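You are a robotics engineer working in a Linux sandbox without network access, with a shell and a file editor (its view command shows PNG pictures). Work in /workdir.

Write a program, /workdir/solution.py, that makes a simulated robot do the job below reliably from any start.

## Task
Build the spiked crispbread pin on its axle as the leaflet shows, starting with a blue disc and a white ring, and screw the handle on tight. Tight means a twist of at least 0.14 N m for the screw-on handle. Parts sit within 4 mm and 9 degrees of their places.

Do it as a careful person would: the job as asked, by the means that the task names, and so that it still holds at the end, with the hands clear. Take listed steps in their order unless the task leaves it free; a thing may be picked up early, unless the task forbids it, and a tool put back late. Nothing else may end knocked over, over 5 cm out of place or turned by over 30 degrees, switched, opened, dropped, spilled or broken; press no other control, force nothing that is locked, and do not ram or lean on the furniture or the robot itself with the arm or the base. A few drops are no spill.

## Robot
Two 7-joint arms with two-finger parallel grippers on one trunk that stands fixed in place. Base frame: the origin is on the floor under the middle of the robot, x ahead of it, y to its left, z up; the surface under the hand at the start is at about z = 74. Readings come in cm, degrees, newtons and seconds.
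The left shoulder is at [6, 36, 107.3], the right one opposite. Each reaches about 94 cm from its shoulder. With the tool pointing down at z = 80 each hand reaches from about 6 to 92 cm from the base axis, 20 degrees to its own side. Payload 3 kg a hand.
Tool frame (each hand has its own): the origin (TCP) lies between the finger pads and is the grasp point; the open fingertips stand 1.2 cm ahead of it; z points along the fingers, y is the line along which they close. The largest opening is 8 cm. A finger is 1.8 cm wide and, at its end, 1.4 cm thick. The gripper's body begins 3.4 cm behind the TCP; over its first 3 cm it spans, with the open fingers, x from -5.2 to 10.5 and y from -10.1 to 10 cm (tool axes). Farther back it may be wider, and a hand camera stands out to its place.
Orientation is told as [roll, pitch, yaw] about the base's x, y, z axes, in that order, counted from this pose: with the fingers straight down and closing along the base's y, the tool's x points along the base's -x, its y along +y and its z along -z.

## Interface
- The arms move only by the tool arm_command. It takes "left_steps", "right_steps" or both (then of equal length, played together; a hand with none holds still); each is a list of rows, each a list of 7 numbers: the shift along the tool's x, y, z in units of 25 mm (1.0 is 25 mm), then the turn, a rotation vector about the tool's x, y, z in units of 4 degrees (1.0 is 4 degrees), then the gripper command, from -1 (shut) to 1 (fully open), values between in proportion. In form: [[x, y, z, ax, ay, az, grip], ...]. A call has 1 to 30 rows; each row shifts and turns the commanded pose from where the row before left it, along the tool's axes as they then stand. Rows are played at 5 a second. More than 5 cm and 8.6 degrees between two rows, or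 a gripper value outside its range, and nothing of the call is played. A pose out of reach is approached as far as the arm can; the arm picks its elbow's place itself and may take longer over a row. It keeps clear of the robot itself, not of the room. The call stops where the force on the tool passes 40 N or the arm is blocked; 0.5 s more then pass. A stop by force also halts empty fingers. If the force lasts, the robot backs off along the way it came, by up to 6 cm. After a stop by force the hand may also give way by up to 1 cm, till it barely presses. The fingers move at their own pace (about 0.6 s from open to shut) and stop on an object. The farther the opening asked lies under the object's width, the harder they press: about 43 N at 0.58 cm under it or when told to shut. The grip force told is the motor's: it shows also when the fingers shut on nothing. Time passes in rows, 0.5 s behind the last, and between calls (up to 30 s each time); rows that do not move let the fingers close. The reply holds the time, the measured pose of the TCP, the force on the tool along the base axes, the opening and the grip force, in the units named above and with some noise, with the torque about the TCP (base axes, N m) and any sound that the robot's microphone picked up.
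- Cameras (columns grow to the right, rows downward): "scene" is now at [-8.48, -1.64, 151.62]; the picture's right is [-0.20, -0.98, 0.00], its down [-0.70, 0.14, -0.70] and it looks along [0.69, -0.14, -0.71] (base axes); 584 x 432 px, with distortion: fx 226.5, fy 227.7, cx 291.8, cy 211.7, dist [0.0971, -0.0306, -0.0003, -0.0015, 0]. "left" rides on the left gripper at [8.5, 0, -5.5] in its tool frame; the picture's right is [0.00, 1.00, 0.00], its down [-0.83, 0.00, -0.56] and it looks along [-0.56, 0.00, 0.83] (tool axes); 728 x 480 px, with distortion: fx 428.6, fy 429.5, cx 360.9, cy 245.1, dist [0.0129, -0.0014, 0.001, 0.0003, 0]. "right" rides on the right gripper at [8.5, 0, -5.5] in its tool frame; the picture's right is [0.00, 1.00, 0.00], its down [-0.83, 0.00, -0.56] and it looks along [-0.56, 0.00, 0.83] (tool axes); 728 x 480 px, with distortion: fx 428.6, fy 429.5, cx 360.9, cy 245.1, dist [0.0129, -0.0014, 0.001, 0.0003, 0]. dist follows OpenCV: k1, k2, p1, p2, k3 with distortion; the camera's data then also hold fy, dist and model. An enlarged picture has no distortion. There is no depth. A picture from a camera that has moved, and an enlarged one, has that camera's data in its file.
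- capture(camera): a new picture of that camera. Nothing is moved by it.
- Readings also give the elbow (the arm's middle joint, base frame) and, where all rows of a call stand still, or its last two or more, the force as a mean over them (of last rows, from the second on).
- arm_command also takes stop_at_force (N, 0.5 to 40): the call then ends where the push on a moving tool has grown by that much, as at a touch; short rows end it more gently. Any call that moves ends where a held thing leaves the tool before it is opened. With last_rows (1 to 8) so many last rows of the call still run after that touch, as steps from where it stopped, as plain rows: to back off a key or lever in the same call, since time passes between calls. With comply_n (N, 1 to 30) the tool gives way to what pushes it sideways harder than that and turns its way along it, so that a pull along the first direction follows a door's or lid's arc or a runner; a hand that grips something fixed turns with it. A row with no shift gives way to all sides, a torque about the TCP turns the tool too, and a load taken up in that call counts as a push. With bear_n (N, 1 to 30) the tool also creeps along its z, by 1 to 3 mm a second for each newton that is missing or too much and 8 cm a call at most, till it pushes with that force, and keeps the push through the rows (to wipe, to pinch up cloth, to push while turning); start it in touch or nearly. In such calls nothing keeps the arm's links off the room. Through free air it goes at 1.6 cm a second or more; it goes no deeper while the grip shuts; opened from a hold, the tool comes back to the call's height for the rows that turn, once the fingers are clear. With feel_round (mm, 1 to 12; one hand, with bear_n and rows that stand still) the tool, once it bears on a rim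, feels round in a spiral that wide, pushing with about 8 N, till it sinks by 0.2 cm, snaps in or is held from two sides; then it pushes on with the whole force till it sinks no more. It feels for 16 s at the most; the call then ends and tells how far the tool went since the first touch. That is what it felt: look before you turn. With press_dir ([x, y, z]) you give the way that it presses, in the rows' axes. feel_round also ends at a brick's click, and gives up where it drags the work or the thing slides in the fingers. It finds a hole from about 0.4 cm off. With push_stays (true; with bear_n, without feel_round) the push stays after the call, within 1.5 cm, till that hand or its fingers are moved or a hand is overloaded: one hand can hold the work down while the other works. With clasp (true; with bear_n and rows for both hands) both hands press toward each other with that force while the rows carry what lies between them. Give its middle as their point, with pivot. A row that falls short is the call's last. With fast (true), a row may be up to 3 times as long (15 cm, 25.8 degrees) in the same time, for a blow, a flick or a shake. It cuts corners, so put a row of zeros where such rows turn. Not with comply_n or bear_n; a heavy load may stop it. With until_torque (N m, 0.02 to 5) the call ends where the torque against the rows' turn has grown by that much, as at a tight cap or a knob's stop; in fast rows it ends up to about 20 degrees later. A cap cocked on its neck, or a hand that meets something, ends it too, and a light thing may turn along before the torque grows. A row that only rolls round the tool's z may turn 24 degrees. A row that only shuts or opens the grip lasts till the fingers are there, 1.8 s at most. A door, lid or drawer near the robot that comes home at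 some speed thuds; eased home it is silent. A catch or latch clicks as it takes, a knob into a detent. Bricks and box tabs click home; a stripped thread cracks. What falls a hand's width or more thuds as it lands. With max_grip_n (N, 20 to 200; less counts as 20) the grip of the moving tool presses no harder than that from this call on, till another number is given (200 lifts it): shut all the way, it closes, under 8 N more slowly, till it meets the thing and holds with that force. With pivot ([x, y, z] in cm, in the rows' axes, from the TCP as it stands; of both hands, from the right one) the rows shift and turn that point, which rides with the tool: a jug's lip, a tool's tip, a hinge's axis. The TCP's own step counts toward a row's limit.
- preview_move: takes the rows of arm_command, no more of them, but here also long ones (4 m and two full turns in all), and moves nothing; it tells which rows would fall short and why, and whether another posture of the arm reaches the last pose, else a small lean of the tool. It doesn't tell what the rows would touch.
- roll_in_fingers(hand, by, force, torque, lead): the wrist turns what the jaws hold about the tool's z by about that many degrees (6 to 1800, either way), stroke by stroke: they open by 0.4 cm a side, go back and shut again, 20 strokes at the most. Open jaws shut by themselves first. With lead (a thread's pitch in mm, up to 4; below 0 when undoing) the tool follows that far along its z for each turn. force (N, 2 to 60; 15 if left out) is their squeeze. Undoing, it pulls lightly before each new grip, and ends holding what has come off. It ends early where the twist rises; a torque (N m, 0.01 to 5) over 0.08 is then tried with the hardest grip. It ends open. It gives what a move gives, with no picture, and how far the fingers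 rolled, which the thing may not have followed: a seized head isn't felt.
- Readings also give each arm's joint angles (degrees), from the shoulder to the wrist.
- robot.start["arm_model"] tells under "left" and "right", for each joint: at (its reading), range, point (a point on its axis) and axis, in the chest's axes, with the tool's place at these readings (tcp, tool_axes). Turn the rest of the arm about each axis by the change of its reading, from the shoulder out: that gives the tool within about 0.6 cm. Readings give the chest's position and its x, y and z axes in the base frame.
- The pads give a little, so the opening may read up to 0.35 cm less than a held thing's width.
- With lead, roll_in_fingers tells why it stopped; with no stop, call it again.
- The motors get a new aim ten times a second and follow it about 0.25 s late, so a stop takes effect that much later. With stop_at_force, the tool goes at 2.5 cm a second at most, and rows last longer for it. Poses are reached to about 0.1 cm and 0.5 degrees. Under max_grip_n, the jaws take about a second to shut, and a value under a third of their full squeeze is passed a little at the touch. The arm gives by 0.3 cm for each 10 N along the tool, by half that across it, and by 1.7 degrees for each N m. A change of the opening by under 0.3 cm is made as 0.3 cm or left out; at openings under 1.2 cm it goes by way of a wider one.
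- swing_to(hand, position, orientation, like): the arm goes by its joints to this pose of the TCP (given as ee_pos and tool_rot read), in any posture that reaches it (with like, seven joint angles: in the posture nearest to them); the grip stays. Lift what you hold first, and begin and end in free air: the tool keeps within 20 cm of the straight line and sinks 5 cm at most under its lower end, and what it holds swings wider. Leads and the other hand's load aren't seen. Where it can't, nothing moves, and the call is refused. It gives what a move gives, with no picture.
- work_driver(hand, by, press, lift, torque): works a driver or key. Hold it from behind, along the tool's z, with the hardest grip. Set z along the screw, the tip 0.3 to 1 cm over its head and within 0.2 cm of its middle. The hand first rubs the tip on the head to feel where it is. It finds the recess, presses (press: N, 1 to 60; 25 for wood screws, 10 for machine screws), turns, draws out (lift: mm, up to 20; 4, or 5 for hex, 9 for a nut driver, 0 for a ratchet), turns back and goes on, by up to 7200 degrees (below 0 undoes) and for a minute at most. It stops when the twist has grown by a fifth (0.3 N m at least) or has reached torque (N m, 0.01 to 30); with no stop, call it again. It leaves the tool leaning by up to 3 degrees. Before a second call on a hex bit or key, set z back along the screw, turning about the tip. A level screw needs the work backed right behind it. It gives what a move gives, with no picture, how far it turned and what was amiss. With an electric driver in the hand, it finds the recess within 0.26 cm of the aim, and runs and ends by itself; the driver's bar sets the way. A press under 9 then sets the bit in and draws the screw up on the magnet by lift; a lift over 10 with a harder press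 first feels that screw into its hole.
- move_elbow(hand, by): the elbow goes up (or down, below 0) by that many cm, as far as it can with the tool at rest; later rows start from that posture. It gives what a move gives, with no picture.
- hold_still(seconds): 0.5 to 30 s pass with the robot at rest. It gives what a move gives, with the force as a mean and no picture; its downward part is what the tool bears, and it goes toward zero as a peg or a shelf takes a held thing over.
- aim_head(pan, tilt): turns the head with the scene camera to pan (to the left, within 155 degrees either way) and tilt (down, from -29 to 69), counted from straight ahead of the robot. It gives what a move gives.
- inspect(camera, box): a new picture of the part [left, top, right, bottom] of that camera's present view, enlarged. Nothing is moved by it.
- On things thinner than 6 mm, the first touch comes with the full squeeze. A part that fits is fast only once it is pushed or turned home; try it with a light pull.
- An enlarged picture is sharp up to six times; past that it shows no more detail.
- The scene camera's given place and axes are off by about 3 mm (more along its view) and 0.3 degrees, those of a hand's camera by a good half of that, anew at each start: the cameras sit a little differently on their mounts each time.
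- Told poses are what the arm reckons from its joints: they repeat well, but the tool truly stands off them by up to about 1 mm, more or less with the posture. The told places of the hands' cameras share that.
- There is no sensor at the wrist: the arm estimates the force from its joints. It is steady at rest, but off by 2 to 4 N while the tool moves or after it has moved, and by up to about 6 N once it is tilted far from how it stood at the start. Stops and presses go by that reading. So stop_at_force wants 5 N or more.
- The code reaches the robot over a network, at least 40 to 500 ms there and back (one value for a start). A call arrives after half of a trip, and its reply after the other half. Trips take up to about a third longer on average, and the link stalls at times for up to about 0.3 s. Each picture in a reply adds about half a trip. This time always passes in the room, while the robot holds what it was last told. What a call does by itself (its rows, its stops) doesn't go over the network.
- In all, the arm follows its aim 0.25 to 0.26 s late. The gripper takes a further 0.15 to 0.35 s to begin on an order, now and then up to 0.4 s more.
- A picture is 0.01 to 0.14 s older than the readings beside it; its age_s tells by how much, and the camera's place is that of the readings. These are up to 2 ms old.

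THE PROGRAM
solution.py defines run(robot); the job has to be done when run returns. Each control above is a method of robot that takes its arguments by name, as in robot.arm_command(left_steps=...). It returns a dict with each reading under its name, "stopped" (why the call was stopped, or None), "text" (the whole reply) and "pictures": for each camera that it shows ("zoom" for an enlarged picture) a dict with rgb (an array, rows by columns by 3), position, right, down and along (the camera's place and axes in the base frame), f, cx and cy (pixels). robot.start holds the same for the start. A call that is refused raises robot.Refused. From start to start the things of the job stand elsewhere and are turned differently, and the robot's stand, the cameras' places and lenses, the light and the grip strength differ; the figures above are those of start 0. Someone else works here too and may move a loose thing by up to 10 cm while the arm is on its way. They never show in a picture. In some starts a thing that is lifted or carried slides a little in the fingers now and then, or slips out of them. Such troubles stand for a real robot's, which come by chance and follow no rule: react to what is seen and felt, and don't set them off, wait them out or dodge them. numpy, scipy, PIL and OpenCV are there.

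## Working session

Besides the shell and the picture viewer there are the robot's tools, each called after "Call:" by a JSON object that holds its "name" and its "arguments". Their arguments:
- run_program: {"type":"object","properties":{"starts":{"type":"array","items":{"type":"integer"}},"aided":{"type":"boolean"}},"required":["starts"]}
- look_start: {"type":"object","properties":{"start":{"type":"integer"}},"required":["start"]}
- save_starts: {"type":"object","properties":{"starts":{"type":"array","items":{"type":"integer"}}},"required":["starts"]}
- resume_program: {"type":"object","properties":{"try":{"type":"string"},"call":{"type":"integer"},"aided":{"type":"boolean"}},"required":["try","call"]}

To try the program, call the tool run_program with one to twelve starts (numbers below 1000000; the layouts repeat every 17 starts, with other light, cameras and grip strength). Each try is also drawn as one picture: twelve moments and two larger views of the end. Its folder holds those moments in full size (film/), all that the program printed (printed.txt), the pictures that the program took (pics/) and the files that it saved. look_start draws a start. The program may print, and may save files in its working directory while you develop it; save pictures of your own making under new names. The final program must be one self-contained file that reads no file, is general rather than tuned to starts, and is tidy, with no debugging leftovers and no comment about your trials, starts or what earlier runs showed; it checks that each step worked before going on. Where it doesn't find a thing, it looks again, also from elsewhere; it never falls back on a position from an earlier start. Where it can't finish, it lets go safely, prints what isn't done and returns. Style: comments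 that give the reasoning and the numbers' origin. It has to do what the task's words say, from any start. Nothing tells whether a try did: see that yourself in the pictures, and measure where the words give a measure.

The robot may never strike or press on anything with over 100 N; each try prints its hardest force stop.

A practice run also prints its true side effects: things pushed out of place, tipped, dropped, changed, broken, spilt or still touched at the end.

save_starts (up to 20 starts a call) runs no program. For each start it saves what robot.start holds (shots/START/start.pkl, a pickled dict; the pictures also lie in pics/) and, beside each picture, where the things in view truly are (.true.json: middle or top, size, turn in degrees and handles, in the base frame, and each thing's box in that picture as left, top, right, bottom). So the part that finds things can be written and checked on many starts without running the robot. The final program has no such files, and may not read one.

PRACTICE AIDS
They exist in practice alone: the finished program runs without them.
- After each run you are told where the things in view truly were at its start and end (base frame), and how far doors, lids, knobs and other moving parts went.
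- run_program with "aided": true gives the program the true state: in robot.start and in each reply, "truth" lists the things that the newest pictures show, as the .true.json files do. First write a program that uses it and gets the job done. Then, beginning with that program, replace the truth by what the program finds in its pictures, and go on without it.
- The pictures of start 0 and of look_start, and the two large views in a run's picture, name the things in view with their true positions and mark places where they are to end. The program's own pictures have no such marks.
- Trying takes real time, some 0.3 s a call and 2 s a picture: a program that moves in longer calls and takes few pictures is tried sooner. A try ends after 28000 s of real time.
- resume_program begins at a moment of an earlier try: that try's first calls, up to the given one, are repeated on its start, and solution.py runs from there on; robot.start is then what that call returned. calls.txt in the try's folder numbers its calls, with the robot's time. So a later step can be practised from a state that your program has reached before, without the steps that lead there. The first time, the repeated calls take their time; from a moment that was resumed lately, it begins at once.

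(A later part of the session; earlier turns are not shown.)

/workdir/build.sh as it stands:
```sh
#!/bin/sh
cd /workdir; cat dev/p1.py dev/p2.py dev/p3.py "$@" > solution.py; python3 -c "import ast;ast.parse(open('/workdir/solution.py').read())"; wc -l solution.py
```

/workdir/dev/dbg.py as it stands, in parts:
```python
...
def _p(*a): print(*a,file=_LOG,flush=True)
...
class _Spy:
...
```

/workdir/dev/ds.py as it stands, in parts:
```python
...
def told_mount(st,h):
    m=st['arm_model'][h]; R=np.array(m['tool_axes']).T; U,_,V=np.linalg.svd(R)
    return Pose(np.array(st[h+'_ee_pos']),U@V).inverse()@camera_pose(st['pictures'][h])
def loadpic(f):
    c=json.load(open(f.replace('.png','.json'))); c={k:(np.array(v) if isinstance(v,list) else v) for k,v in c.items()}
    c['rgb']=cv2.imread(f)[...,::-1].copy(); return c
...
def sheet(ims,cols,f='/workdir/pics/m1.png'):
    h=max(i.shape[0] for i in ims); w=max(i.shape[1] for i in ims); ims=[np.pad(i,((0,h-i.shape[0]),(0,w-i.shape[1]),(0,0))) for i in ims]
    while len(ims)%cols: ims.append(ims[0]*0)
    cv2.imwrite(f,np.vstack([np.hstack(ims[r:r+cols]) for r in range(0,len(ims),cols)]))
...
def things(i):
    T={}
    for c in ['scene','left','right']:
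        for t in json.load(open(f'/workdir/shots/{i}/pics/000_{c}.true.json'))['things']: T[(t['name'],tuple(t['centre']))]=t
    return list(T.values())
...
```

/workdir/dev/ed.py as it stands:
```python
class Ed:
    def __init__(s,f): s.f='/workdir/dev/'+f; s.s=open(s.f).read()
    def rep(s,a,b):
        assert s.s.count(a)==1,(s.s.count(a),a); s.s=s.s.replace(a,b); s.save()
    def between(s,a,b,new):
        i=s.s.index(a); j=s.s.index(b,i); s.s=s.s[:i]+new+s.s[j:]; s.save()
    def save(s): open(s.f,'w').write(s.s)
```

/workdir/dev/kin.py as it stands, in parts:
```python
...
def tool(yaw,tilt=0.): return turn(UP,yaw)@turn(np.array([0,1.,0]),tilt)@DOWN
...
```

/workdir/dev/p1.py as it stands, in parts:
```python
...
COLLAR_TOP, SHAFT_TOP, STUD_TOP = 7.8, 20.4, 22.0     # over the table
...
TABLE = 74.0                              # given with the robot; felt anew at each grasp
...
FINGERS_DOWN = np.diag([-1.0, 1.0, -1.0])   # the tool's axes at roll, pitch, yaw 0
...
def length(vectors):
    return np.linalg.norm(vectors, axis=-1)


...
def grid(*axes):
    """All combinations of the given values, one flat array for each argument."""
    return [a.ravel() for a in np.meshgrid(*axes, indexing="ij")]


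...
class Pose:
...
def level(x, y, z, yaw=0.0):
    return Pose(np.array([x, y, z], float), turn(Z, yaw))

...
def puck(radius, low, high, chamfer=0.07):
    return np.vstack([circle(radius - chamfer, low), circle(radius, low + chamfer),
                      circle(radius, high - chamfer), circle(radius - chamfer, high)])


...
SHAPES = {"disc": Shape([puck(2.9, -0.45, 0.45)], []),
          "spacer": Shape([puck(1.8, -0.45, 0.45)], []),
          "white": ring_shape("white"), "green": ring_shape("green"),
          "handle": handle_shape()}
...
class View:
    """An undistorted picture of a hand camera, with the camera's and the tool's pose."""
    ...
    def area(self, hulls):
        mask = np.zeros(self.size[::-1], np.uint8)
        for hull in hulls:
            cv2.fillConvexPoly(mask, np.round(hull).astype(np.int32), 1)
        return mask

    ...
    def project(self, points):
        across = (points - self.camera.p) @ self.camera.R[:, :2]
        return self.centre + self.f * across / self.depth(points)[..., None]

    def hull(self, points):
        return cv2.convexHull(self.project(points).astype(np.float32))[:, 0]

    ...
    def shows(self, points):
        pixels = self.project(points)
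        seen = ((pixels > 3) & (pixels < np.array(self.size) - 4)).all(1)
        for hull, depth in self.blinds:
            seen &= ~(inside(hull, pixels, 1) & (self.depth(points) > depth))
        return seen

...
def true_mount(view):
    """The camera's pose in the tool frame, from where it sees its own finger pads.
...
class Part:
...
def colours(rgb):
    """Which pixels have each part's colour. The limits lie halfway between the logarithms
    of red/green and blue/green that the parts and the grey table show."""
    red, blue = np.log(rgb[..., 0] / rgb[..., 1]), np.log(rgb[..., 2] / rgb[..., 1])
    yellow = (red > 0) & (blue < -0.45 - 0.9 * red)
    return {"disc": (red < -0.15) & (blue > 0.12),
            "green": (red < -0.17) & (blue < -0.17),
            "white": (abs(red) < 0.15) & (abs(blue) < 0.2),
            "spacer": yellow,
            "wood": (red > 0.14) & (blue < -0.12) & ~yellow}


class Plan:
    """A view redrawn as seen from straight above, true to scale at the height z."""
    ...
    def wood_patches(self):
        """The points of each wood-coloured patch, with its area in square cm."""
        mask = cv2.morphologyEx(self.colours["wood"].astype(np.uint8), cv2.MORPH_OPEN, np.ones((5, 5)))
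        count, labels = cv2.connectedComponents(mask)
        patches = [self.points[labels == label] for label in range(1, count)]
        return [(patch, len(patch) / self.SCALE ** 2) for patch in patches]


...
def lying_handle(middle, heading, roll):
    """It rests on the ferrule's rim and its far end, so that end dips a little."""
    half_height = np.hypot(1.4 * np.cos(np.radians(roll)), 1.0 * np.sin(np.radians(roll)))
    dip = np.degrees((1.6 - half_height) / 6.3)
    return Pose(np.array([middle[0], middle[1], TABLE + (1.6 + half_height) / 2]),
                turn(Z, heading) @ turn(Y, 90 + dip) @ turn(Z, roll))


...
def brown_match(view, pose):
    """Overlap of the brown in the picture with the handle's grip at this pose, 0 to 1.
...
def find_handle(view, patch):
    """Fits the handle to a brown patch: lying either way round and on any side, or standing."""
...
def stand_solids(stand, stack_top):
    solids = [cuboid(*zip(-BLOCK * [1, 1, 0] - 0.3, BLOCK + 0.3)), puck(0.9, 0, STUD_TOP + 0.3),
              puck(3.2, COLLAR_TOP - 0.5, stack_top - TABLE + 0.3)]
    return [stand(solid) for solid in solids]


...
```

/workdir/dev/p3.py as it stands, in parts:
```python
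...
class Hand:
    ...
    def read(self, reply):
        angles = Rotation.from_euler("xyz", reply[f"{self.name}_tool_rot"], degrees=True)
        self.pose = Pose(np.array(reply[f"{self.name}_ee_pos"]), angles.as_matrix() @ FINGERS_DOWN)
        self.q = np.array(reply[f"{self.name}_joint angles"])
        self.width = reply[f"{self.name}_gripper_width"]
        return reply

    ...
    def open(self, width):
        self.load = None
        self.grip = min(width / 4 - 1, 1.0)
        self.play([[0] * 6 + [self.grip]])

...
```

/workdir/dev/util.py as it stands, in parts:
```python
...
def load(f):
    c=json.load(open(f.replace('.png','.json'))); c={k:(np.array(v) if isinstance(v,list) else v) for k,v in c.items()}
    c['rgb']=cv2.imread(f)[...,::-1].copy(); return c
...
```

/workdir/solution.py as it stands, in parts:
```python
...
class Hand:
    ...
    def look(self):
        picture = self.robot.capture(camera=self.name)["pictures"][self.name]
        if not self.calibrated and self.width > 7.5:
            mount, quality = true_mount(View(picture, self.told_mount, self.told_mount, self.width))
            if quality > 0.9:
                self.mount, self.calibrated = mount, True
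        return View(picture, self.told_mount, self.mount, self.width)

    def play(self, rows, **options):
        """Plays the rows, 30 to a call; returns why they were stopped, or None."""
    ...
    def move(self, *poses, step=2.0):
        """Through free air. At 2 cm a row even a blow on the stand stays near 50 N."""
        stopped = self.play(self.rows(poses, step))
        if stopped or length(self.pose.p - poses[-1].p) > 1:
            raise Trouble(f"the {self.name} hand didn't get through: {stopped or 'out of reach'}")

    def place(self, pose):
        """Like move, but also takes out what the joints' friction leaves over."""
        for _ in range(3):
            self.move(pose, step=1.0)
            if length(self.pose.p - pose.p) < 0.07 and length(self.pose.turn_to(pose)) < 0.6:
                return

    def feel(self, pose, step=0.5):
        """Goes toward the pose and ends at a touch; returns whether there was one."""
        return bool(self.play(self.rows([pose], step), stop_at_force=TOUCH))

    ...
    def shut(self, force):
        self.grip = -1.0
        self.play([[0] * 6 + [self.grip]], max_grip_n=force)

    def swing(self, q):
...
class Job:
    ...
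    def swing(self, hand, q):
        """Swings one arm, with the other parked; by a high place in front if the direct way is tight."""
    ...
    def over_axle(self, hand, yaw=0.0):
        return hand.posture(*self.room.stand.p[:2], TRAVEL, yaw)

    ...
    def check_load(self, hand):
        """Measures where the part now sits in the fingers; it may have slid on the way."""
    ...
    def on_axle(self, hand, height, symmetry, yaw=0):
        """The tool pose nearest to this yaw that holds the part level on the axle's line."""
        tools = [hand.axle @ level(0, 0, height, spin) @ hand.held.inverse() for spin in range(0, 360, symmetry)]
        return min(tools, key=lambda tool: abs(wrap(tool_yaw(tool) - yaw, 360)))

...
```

View /workdir/pics/m1.png

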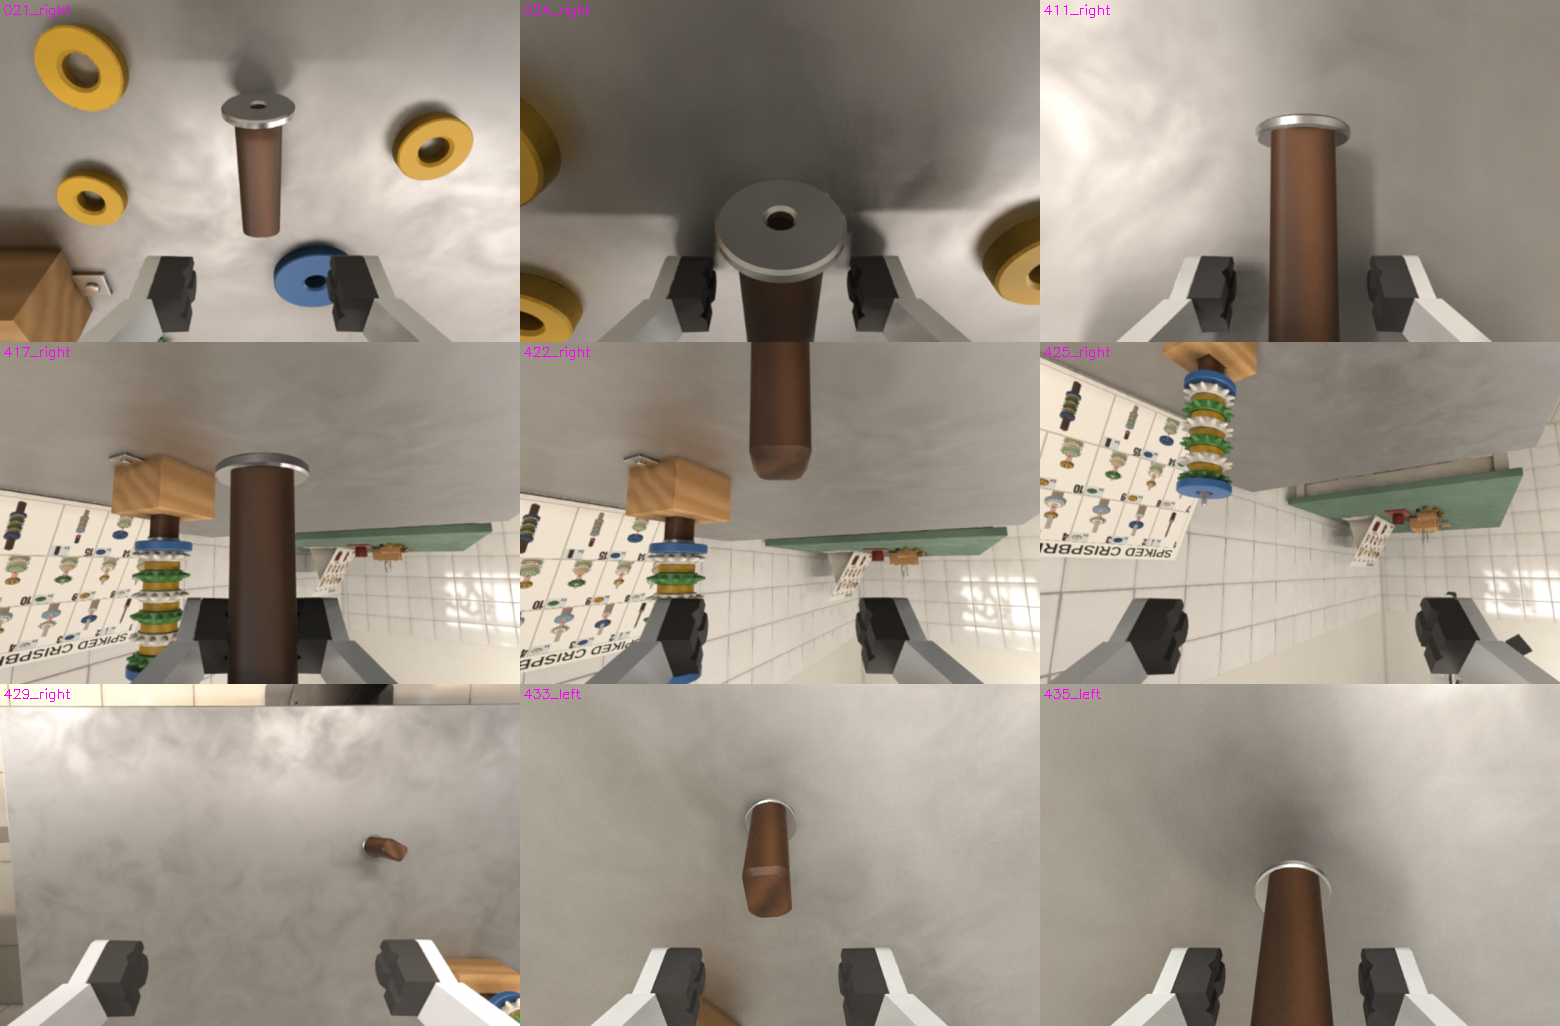

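```bash
cd /workdir; cat > /tmp/h1.py <<'E'
exec(open('/workdir/dev/ds.py').read())
st=pickle.load(open('shots/13/start.pkl','rb'))
tm=told_mount(st,'right')
v0=View(loadpic('runs/009_start13/pics/002_right.png'),tm,tm,8.0); m,q=true_mount(v0)
ims=[]
for n in ['021','031','071','079','096','024']:
    v=View(loadpic(f'runs/009_start13/pics/{n}_right.png'),tm,m,4.6)
    pl=Plan(v,TABLE+.7)
    print(n,v.tool.p,[(p.mean(0).round(1),round(a,1)) for p,a in pl.wood_patches()])
    for p,a in pl.wood_patches():
        if 5<a<45:
            pose,q=find_handle(v,p); print('   ',pose.p,q,brown_match(v,pose))
    im=np.clip(v.rgb,0,255).astype(np.uint8)[...,::-1].copy(); im[colours(v.rgb)['wood']]=(255,0,255); ims.append(im[::2,::2])
    if n=='021':
        r=v.rgb[250,330:395:5]; print(np.log(r[:,0]/r[:,1]),np.log(r[:,2]/r[:,1]),r[:,1])
    if n=='024':
        r=v.rgb[430,320:415:8]; print(np.log(r[:,0]/r[:,1]),np.log(r[:,2]/r[:,1]),r[:,1])
sheet(ims,3)
E
python3 /tmp/h1.py
```

```text
021 [ 72.59 -12.3   82.52] [(array([60.6,  3.9, 74.7]), 77.3), (array([ 71.4, -12.4,  74.7]), 7.6), (array([ 72.1, -21.4,  74.7]), 0.6)]
    [ 72.75 -12.25  75.55] 0.9033297024249598 0.6295675494468655
[-0.01  0.13  0.26  0.2   0.18  0.19  0.21  0.22  0.23  0.22  0.21  0.18  0.18] [ 0.01 -0.1  -0.19 -0.12 -0.11 -0.11 -0.13 -0.15 -0.15 -0.15 -0.13 -0.11 -0.11] [226.85  73.77  59.01  76.03  90.34  95.25  98.31 102.17 101.3   98.72  93.17  85.96  77.28]
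031 [ 72.92 -12.28  82.69] [(array([60.5,  3.8, 74.7]), 76.7), (array([ 71.3, -12.5,  74.7]), 7.4), (array([ 72.1, -21.3,  74.7]), 0.7)]
    [ 72.74 -12.26  75.53] 0.923077659023463 0.6147589296239538
071 [ 72.65 -12.39  82.68] [(array([60.1,  3.9, 74.7]), 75.8), (array([ 71.2, -12.5,  74.7]), 7.1), (array([ 72.1, -21.4,  74.7]), 0.6)]
    [ 72.74 -12.25  75.56] 0.9170139398935169 0.6113765642775881
079 [ 72.85 -12.27  82.49] [(array([60.6,  3.7, 74.7]), 71.2), (array([ 71.1, -12.6,  74.7]), 6.7), (array([ 72.1, -21.2,  74.7]), 0.8), (array([ 73.2, -22.4,  74.7]), 0.6)]
    [ 72.74 -12.25  75.56] 0.9240181004912884 0.606102796148045
096 [ 72.8  -12.35  82.62] [(array([60.5,  3.7, 74.7]), 71.6), (array([ 71.2, -12.5,  74.7]), 6.7)]
    [ 72.74 -12.23  75.56] 0.924532169264645 0.6084889249681086
024 [ 72.72 -12.3   75.52] [(array([ 71.2, -12.4,  74.7]), 3.8), (array([ 72.6, -20.3,  74.7]), 2.2)]
[0.13 0.15 0.16 0.21 0.18 0.21 0.24 0.23 0.21 0.19 0.18 0.16] [-0.08 -0.11 -0.15 -0.14 -0.17 -0.18 -0.16 -0.17 -0.19 -0.15 -0.13 -0.07] [38.19 35.51 34.66 34.83 37.65 37.78 37.95 37.29 37.69 36.55 34.48 36.95]
```

View /workdir/pics/m1.png

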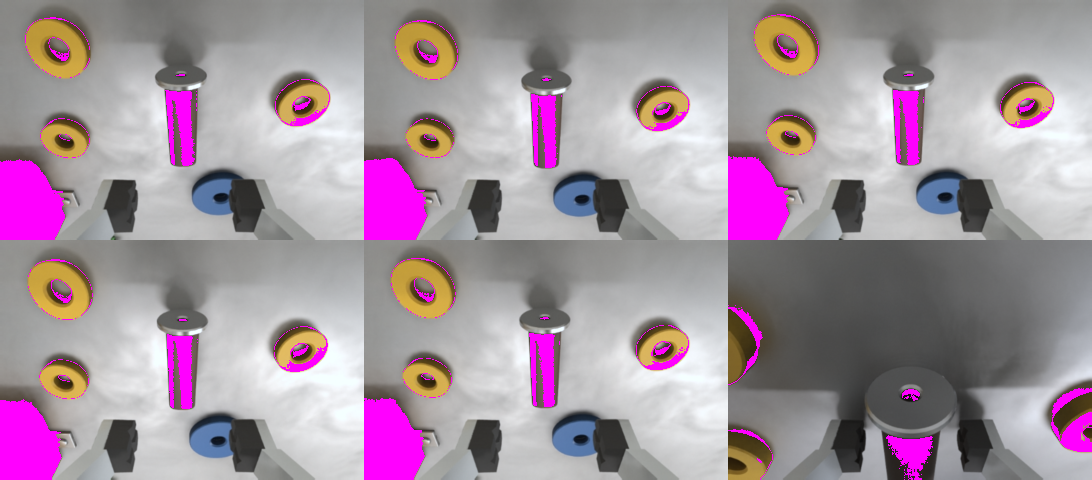

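```bash
cd /workdir; cat /tmp/t5.py; echo ------; cat /tmp/t7.py; ls runs/007_start0/pics | head -30
```

```text
exec(open('/workdir/dev/ds.py').read())
ims=[]
for s in (0,4,5,9,11,12,15,16):
    st,log=pickle.load(open(f'runs/007_start{s}/log.pkl','rb')); T=things(s)
    ax=np.array([t for t in T if t['name']=='pin axle'][0]['centre'])
    M={}
    for l in log:
        if l[0]=='near': tm=told_mount(st,l[1]); M[l[1]]=(tm,true_mount(View(l[2],tm,tm,7.99))[0])
    V=[View(l[2],*M[l[1]],7.99) for l in log if l[0] in('near','far')]
    t0=time.time(); R=[find_stand(v) for v in V]; t1=time.time()
    print(s,'stand',[r and f'{(r[0].p-ax)[:2]} {r[1]:.2f}' for r in R],f'{t1-t0:.1f}s')
    stand=level(ax[0],ax[1],74); lf,q=find_leaflet(V[2:],stand); L=LEAF[s]
    print('  leaflet',(lf.inverse()(np.array([L[0],L[1],74])))[:2],round(azimuth(lf.R[:,0])-L[2]-90,1),round(q,2),f'{time.time()-t1:.1f}s')
    seen=set(); t0=time.time(); E=[]
    for v in V:
        P=find_parts(v.without(stand_solids(stand,81.8)+[leaflet_solid(lf)]))
        for p in P:
            i=min(range(len(T)),key=lambda i:length((T[i]['centre']-p.pose.p)[:2])); t=T[i]; e=length((t['centre']-p.pose.p)[:2]); seen.add(i)
            dy=wrap(part_yaw(p)-t['yaw'],360 if p.kind=='handle' else 90) if p.kind in RINGS+('handle',) else 0
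            q=support(v,SHAPES[p.kind],p.pose); E.append((e,q))
            if e>.45 or KIND[t['name']]!=p.kind or abs(dy)>4 or q<.75: print('   !',p.kind,p.pose.p,t['name'],round(e,2),round(dy,1),round(q,2),round(p.distance))
        if s in(0,12): ims.append(draw(v,[(SHAPES[p.kind],p.pose) for p in P]+[(Shape([leaflet_face(*grid([-21,21],[0,20]))],[]),lf)])[::1,::1])
    print('  missing',[(T[i]['name'],T[i]['centre']) for i in range(len(T)) if i not in seen and 'axle' not in T[i]['name']],np.mean(E,0),f'{time.time()-t0:.1f}s')
sheet([ims[i] for i in(2,3,6,7)],2)
------
exec(open('/workdir/dev/ds.py').read())
# start pictures of all 17 layouts: false or missed parts
for s in range(17):
    st=pickle.load(open(f'shots/{s}/start.pkl','rb')); T=things(s); ax=np.array([t for t in T if t['name']=='pin axle'][0]['centre']); stand=level(ax[0],ax[1],74)
    V=[];Q=[]
    for h in('left','right'):
        tm=told_mount(st,h); m,q=true_mount(View(st['pictures'][h],tm,tm,7.99)); V.append(View(st['pictures'][h],tm,m,7.99)); Q.append(round(q,2))
    lf,q=find_leaflet(V,stand); out=f'{s} pads {Q} leaf {(lf.p-ax)[:2]} {azimuth(lf.R[:,0]):.1f} q{q:.2f}'
    for v in V:
        w=v.without(stand_solids(stand,81.8)+[leaflet_solid(lf)]); P=find_parts(w); seen=set()
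        for p in P:
            i=min(range(len(T)),key=lambda i:length((T[i]['centre']-p.pose.p)[:2])); t=T[i]; e=length((t['centre']-p.pose.p)[:2]); seen.add(i)
            dy=wrap(part_yaw(p)-t['yaw'],360 if p.kind=='handle' else 90) if p.kind in RINGS+('handle',) else 0
            if e>.45 or KIND[t['name']]!=p.kind or abs(dy)>4: out+=f'\n   ! {p.kind} {p.pose.p} {t["name"]} {e:.2f} {dy:.1f} q{support(w,SHAPES[p.kind],p.pose):.2f}'
        for i,t in enumerate(T):
            if i not in seen and 'axle' not in t['name'] and w.shows(w.project(circle(2.5,0)+t['centre'])).mean()>.8: out+=f'\n   missed {t["name"]} {t["centre"]}'
    print(out)
000_left.json
000_left.png
000_right.json
000_right.png
000_scene.json
000_scene.png
003_left.json
003_left.png
004_zoom.json
004_zoom.png
005_right.json
005_right.png
006_zoom.json
006_zoom.png
010_left.json
010_left.png
011_right.json
011_right.png
015_zoom.json
015_zoom.png
017_zoom.json
017_zoom.png
020_zoom.json
020_zoom.png
```

```bash
cd /workdir; cat > /tmp/h2.py <<'E'
exec(open('/workdir/dev/ds.py').read())
def stats(tag,v,T):
    t=[t for t in T if 'handle' in t['name']][0]; ax=np.array([t for t in T if t['name']=='pin axle'][0]['centre'])
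    pose=lying_handle(t['centre'],t['yaw'],0)
    r,b=np.log(v.rgb[...,0]/v.rgb[...,1]),np.log(v.rgb[...,2]/v.rgb[...,1]); d=r-b
    out=tag
    if v.shows(pose(SHAPES['handle'].solids[0])).all():
        m=cv2.erode(v.area([v.hull(pose(SHAPES['handle'].solids[0]))])>v.area([v.hull(pose(SHAPES['handle'].solids[1]))]) and 0 if 0 else (v.area([v.hull(pose(SHAPES['handle'].solids[0]))])>v.area([v.hull(pose(SHAPES['handle'].solids[1]))])).astype(np.uint8),np.ones((5,5)))>0
        if m.sum()>20: out+=f' handle d{np.percentile(d[m],[5,25,50])} r{np.percentile(r[m],[5,50])} b{np.percentile(b[m],[50,95])}'
    x,y=grid(np.arange(35,80,.5),np.arange(-45,45,.5)); P=np.stack([x,y,0*x+74],1); ok=v.shows(P)
    px=v.project(P)
    blk=v.area([v.hull(s) for s in stand_solids(level(ax[0],ax[1],74),82)]+[v.hull(puck(4.6 if 'handle' in t['name'] else 3.6,-1,2)+t['centre']) for t in T])
    px=px[ok].round().astype(int); P=P[ok]; k=blk[px[:,1],px[:,0]]==0; px=px[k]; P=P[k]
    dd=d[px[:,1],px[:,0]]; near=length((P-ax)[:,:2])<13
    if near.sum()>20 and (~near).sum()>20: out+=f' table near{np.percentile(dd[near],[90,98])} far{np.percentile(dd[~near],[90,99.5])}'
    if 'handle' in out: print(out)
for s in range(17):
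    st=pickle.load(open(f'shots/{s}/start.pkl','rb')); T=things(s)
    for h in('left','right'):
        tm=told_mount(st,h); stats(f'{s}{h[0]}',View(st['pictures'][h],tm,tm,7.99),T)
for s in (0,4,5,9,11,12,15,16):
    st,log=pickle.load(open(f'runs/007_start{s}/log.pkl','rb')); T=things(s)
    for l in log:
        if l[0] in('near','far'): tm=told_mount(st,l[1]); stats(f'{s}{l[1][0]}{l[0]}',View(l[2],tm,tm,7.99),T)
E
python3 /tmp/h2.py
```

```text
0r handle d[0.42 0.48 0.5 ] r[0.24 0.28] b[-0.22 -0.17] table near[0.11 0.16] far[0.02 0.04]
1r handle d[0.36 0.5  0.61] r[0.24 0.34] b[-0.26 -0.12] table near[0.06 0.13] far[0.02 0.04]
2r handle d[0.36 0.5  0.56] r[0.21 0.31] b[-0.25 -0.15] table near[0.04 0.08] far[0.02 0.04]
3r handle d[0.42 0.68 0.75] r[0.22 0.39] b[-0.36 -0.19] table near[0.17 0.46] far[0.02 0.07]
4l handle d[0.32 0.41 0.51] r[0.2  0.28] b[-0.22 -0.12] table near[0.06 0.11] far[0.01 0.02]
4r handle d[0.4  0.47 0.55] r[0.23 0.29] b[-0.25 -0.17] table near[0.08 0.11] far[0.02 0.04]
5l handle d[0.37 0.47 0.58] r[0.23 0.31] b[-0.27 -0.14] table near[0.06 0.11] far[0.01 0.02]
6r handle d[0.45 0.53 0.58] r[0.25 0.31] b[-0.26 -0.19] table near[0.08 0.11] far[0.02 0.03]
7l handle d[0.38 0.5  0.57] r[0.24 0.31] b[-0.25 -0.15] table near[0.06 0.1 ] far[0.01 0.02]
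8l handle d[0.27 0.39 0.53] r[0.2  0.29] b[-0.24 -0.08] table near[0.02 0.05] far[0.   0.02]
10l handle d[0.11 0.42 0.49] r[0.07 0.27] b[-0.22 -0.04] table near[0.03 0.07] far[0.01 0.02]
10r handle d[0.36 0.42 0.48] r[0.23 0.28] b[-0.21 -0.12] table near[0.05 0.08] far[0.01 0.02]
11r handle d[0.38 0.48 0.55] r[0.23 0.3 ] b[-0.25 -0.15] table near[0.06 0.09] far[0.01 0.03]
12r handle d[0.38 0.48 0.54] r[0.22 0.3 ] b[-0.25 -0.16] table near[0.05 0.08] far[0.02 0.04]
13r handle d[0.36 0.48 0.52] r[0.22 0.29] b[-0.23 -0.14] table near[0.04 0.07] far[0.01 0.02]
14r handle d[0.46 0.53 0.57] r[0.26 0.31] b[-0.26 -0.19] table near[0.07 0.11] far[0.02 0.04]
15l handle d[0.4  0.53 0.57] r[0.24 0.31] b[-0.26 -0.16] table near[0.06 0.1 ] far[0.01 0.03]
15r handle d[-0.01  0.24  0.48] r[0.   0.28] b[-0.2   0.01] table near[0.02 0.06] far[0.01 0.03]
16r handle d[0.35 0.46 0.53] r[0.2  0.29] b[-0.24 -0.14] table near[0.06 0.11] far[0.01 0.03]
0rfar handle d[0.41 0.47 0.52] r[0.24 0.29] b[-0.23 -0.17] table near[0.08 0.12] far[0.01 0.03]
4rfar handle d[0.39 0.48 0.57] r[0.23 0.31] b[-0.25 -0.16] table near[0.05 0.09] far[0.01 0.03]
5lfar handle d[0.31 0.45 0.58] r[0.2  0.31] b[-0.26 -0.11] table near[0.07 0.16] far[0.01 0.02]
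5rfar handle d[0.4  0.5  0.57] r[0.24 0.31] b[-0.26 -0.16] table near[0.03 0.07] far[0.01 0.03]
9rnear handle d[0.32 0.43 0.53] r[0.2  0.29] b[-0.24 -0.12] table near[0.1  0.13] far[0.03 0.04]
11rfar handle d[0.41 0.48 0.54] r[0.24 0.29] b[-0.24 -0.16] table near[0.08 0.12] far[0.01 0.02]
12rfar handle d[0.42 0.5  0.54] r[0.24 0.3 ] b[-0.25 -0.18] table near[0.03 0.16] far[0.01 0.03]
15lfar handle d[0.39 0.48 0.53] r[0.22 0.3 ] b[-0.24 -0.16] table near[0.1  0.29] far[0.01 0.03]
15rfar handle d[-0.01  0.29  0.48] r[0.   0.28] b[-0.2   0.01] table near[0.02 0.07] far[0.01 0.02]
16rfar handle d[0.36 0.5  0.56] r[0.22 0.3 ] b[-0.25 -0.14] table near[0.06 0.09] far[0.01 0.02]
```

```bash
cd /workdir; python3 - <<'E'
import sys; sys.path.insert(0,'dev')
from ed import Ed
e=Ed('p1.py')
e.rep('"wood": (red > 0.14) & (blue < -0.12) & ~yellow}','"wood": (red > 0.06) & (red - blue > 0.2) & ~yellow}')
E
python3 /tmp/h1.py | cut -c1-200; python3 /tmp/t5.py 2>&1 | cut -c1-220
cat > dev/mkres.py <<'E'
# builds solution.py for a resumed run: python3 dev/mkres.py START exp.py
import sys,pickle,os,base64
st=pickle.load(open(f'/workdir/shots/{sys.argv[1]}/start.pkl','rb'))
st['pictures']={k:{a:b for a,b in v.items() if a!='rgb'} for k,v in st['pictures'].items()}
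open('/tmp/res.py','w').write(f'\nimport pickle,base64\n_ST=pickle.loads(base64.b64decode({base64.b64encode(pickle.dumps(st))!r}))\n')
os.system(f'/workdir/build.sh dev/dbg.py /tmp/res.py {sys.argv[2]}')
E
cat > dev/x1.py <<'E'
def tr(tag):
    for t in _TRUTH[0] or []:
        if 'handle' in t['name'] or 'axle' in t['name']: _p('   TRUTH',tag,{k:v for k,v in t.items() if k not in('box','size')})
def run(robot):
    now=robot.start; _p(list(now.keys()))
    r=_Spy(robot); r.start=_ST; job=Job(r)
    for h in job.hands: h.read(now)
    L,R=job.hands; L.mount=Pose(np.array([8.58,.21,-5.38]),L.told_mount.R); L.calibrated=True; R.parked=True
    _p(L.arm.limits,R.arm.limits)
    L.axle=job.room.stand=level(62.01,4.99,73.99); job.room.leaflet=level(84.6,6.5,74,7); job.room.stack_top=94.6
    L.grip=-1; L.load=Part('handle',None,0); L.held=Pose(np.array([0,0,1.07]),FINGERS_DOWN); L.entry=L.pose
    h=L
    job.swing(h,job.over_axle(h,10))
    h.move(job.on_axle(h,STUD_TOP+5,5,10)); job.check_load(h); tr('above')
    h.place(job.on_axle(h,STUD_TOP+3.9,5,10)); tr('close')
    h.feel(job.on_axle(h,STUD_TOP+2.5,5,10),step=.15); tr('touch'); h.look()
    h.play([[0]*6+[-1]]*5,bear_n=5); tr('bear')
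    for k in range(6):
        h.play([[0,0,0,0,0,3,-1]]*15,bear_n=4,until_torque=.25); tr('turned')
        if k in(0,5): h.look()
        h.open(4.5); tr('open')
        h.play([[0,0,0,0,0,-5.625,h.grip]]*8)
        h.shut(35); tr('shut')
    h.open(4.5); h.move(h.pose+7*Z); h.look(); tr('end')
E
python3 dev/mkres.py 13 dev/x1.py
```

```text
021 [ 72.59 -12.3   82.52] [(array([60.9,  3.8, 74.7]), 81.6), (array([ 71.1, -12.3,  74.7]), 15.6), (array([ 72.1, -21.4,  74.7]), 0.8)]
    [ 72.75 -12.25  75.55] 0.909801436990025 0.9377851975514747
[-0.01  0.13  0.26  0.2   0.18  0.19  0.21  0.22  0.23  0.22  0.21  0.18  0.18] [ 0.01 -0.1  -0.19 -0.12 -0.11 -0.11 -0.13 -0.15 -0.15 -0.15 -0.13 -0.11 -0.11] [226.85  73.77  59.01  76.03  90.34  95.
031 [ 72.92 -12.28  82.69] [(array([60.7,  3.7, 74.7]), 80.7), (array([ 71.1, -12.3,  74.7]), 15.7), (array([ 72.1, -21.3,  74.7]), 0.9)]
    [ 72.74 -12.26  75.53] 0.9229783529486442 0.9301970905678085
071 [ 72.65 -12.39  82.68] [(array([60.4,  3.7, 74.7]), 79.7), (array([ 71.1, -12.3,  74.7]), 15.7), (array([ 72.1, -21.4,  74.7]), 0.8)]
    [ 72.74 -12.25  75.55] 0.9172810246126869 0.9342941443486156
079 [ 72.85 -12.27  82.49] [(array([60.8,  3.6, 74.7]), 75.1), (array([ 71. , -12.3,  74.7]), 15.7), (array([ 72.1, -21.3,  74.7]), 1.2), (array([ 73.1, -22.4,  74.7]), 0.7)]
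    [ 72.74 -12.25  75.56] 0.9245077349967998 0.9389990774907749
096 [ 72.8  -12.35  82.62] [(array([60.8,  3.6, 74.7]), 75.6), (array([ 71.1, -12.3,  74.7]), 15.7), (array([ 72.1, -21.3,  74.7]), 1.0), (array([ 73. , -22.4,  74.7]), 0.5)]
    [ 72.74 -12.23  75.56] 0.9233347214982364 0.9380990876544636
024 [ 72.72 -12.3   75.52] [(array([ 70.7, -12.3,  74.7]), 8.4), (array([ 72.7, -20.3,  74.7]), 2.8), (array([78.3, -7.1, 74.7]), 0.8)]
    [ 72.73 -12.19  75.53] 0.8467950547110941 0.7498167347366216
[0.13 0.15 0.16 0.21 0.18 0.21 0.24 0.23 0.21 0.19 0.18 0.16] [-0.08 -0.11 -0.15 -0.14 -0.17 -0.18 -0.16 -0.17 -0.19 -0.15 -0.13 -0.07] [38.19 35.51 34.66 34.83 37.65 37.78 37.95 37.29 37.69 36.55 34.
0 stand [None, None, '[-0.11  4.92] 0.48', '[-0.01 -0.1 ] 0.89'] 1.5s
  leaflet [8.89 0.37] 0.0 0.81 1.6s
  missing [] [0.12 0.98] 3.7s
4 stand [None, None, '[-0.13  1.23] 0.56', '[-0.03  0.02] 0.94'] 1.6s
  leaflet [9.31 0.15] -1.0 0.95 1.5s
  missing [] [0.12 0.97] 3.6s
5 stand ['[-5.41  5.3 ] 0.23', '[-2.16 -1.31] 0.59', None, '[ 0.05 -0.05] 0.95'] 2.3s
  leaflet [ 8.9  -0.11] 0.0 0.9 1.5s
  missing [] [0.1  0.97] 3.4s
9 stand ['[-2.25  6.02] 0.33', '[-0.32 -1.26] 0.76', None, '[-0.2  -0.18] 0.94'] 2.1s
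  leaflet [9.43 0.19] -1.0 0.94 1.6s
  missing [] [0.19 0.98] 3.0s
11 stand [None, None, '[ 0.07 -0.06] 0.96', '[-0.04 -0.06] 0.97'] 1.7s
  leaflet [9.01 0.05] -0.5 0.92 1.5s
  missing [] [0.11 0.97] 3.4s
12 stand ['[-0.14  8.01] 0.39', '[-1.   -1.36] 0.63', None, '[-0.07 -0.16] 0.92'] 2.2s
  leaflet [ 9.41 -0.01] -0.5 0.86 1.5s
  missing [] [0.11 0.99] 2.8s
15 stand ['[-2.23  5.93] 0.40', '[-2.23 -1.37] 0.57', None, '[ 0.01 -0.06] 0.92'] 2.4s
  leaflet [9.1 0.1] -0.5 0.93 1.7s
   ! handle [69.61 -4.17 75.53] screw-on handle 0.03 -3.2 0.72 47
  missing [] [0.11 0.97] 3.6s
16 stand [None, None, '[-0.05  0.04] 0.97', '[ 0.01 -0.03] 0.96'] 1.8s
  leaflet [ 8.8  -0.12] -0.5 0.8 1.7s
  missing [] [0.08 0.97] 5.2s
1531 solution.py
```

Call:
{"name": "resume_program", "arguments": {"try": "009_start13", "call": 395, "aided": true}}

```text
start 13: the program ran to its end; ended at 705 s after 38 calls; force stops 0; side effects: none; picture: runs/010_start13/film.png
truly, at the start (base frame, cm): end disc middle [63.6, 38.7, 74.4], turned -164.0 degrees; white spiked ring middle [42.4, -8.8, 74.5], turned 20.0 degrees; ring spacer middle [70.2, -2.7, 74.4], turned -122.0 degrees; green spiked ring middle [49.7, 38.4, 74.5], turned 165.0 degrees; ring spacer middle [77.4, -4.4, 74.4], turned -150.0 degrees; white spiked ring middle [47.3, -18.7, 74.5], turned -146.0 degrees; ring spacer middle [47.8, 21.7, 74.4], turned 122.0 degrees; green spiked ring middle [53.4, -1.8, 74.5], turned -98.0 degrees; ring spacer middle [73.5, -20.9, 74.4], turned -50.0 degrees; white spiked ring middle [44.8, 10.9, 74.5], turned -118.0 degrees; ring spacer middle [57.5, 19.6, 74.4], turned 17.0 degrees; green spiked ring middle [70.5, 17.6, 74.5], turned -130.0 degrees; end disc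 middle [63.0, -16.1, 74.4], turned 155.0 degrees; screw-on handle middle [72.7, -12.2, 75.5], turned -178.0 degrees; pin axle middle [62.0, 5.0, 85.4], turned -90.0 degrees
truly, at the end (base frame, cm): end disc middle [62.0, 5.0, 94.1], turned -162.0 degrees; white spiked ring middle [62.0, 5.0, 87.2], turned 0.0 degrees; green spiked ring middle [62.0, 4.9, 85.2], turned -179.0 degrees; white spiked ring middle [62.0, 5.0, 91.1], turned -89.0 degrees; green spiked ring middle [62.0, 5.0, 93.1], turned -89.0 degrees; white spiked ring middle [62.0, 5.0, 83.2], turned -89.0 degrees; green spiked ring middle [62.0, 5.0, 89.2], turned -179.0 degrees; end disc middle [61.9, 4.9, 82.2], turned 157.0 degrees; screw-on handle middle [62.0, 5.0, 98.6], turned 116.0 degrees; crispbread pin leaflet middle [94.0, 7.5, 87.3], turned -83.0 degrees
```

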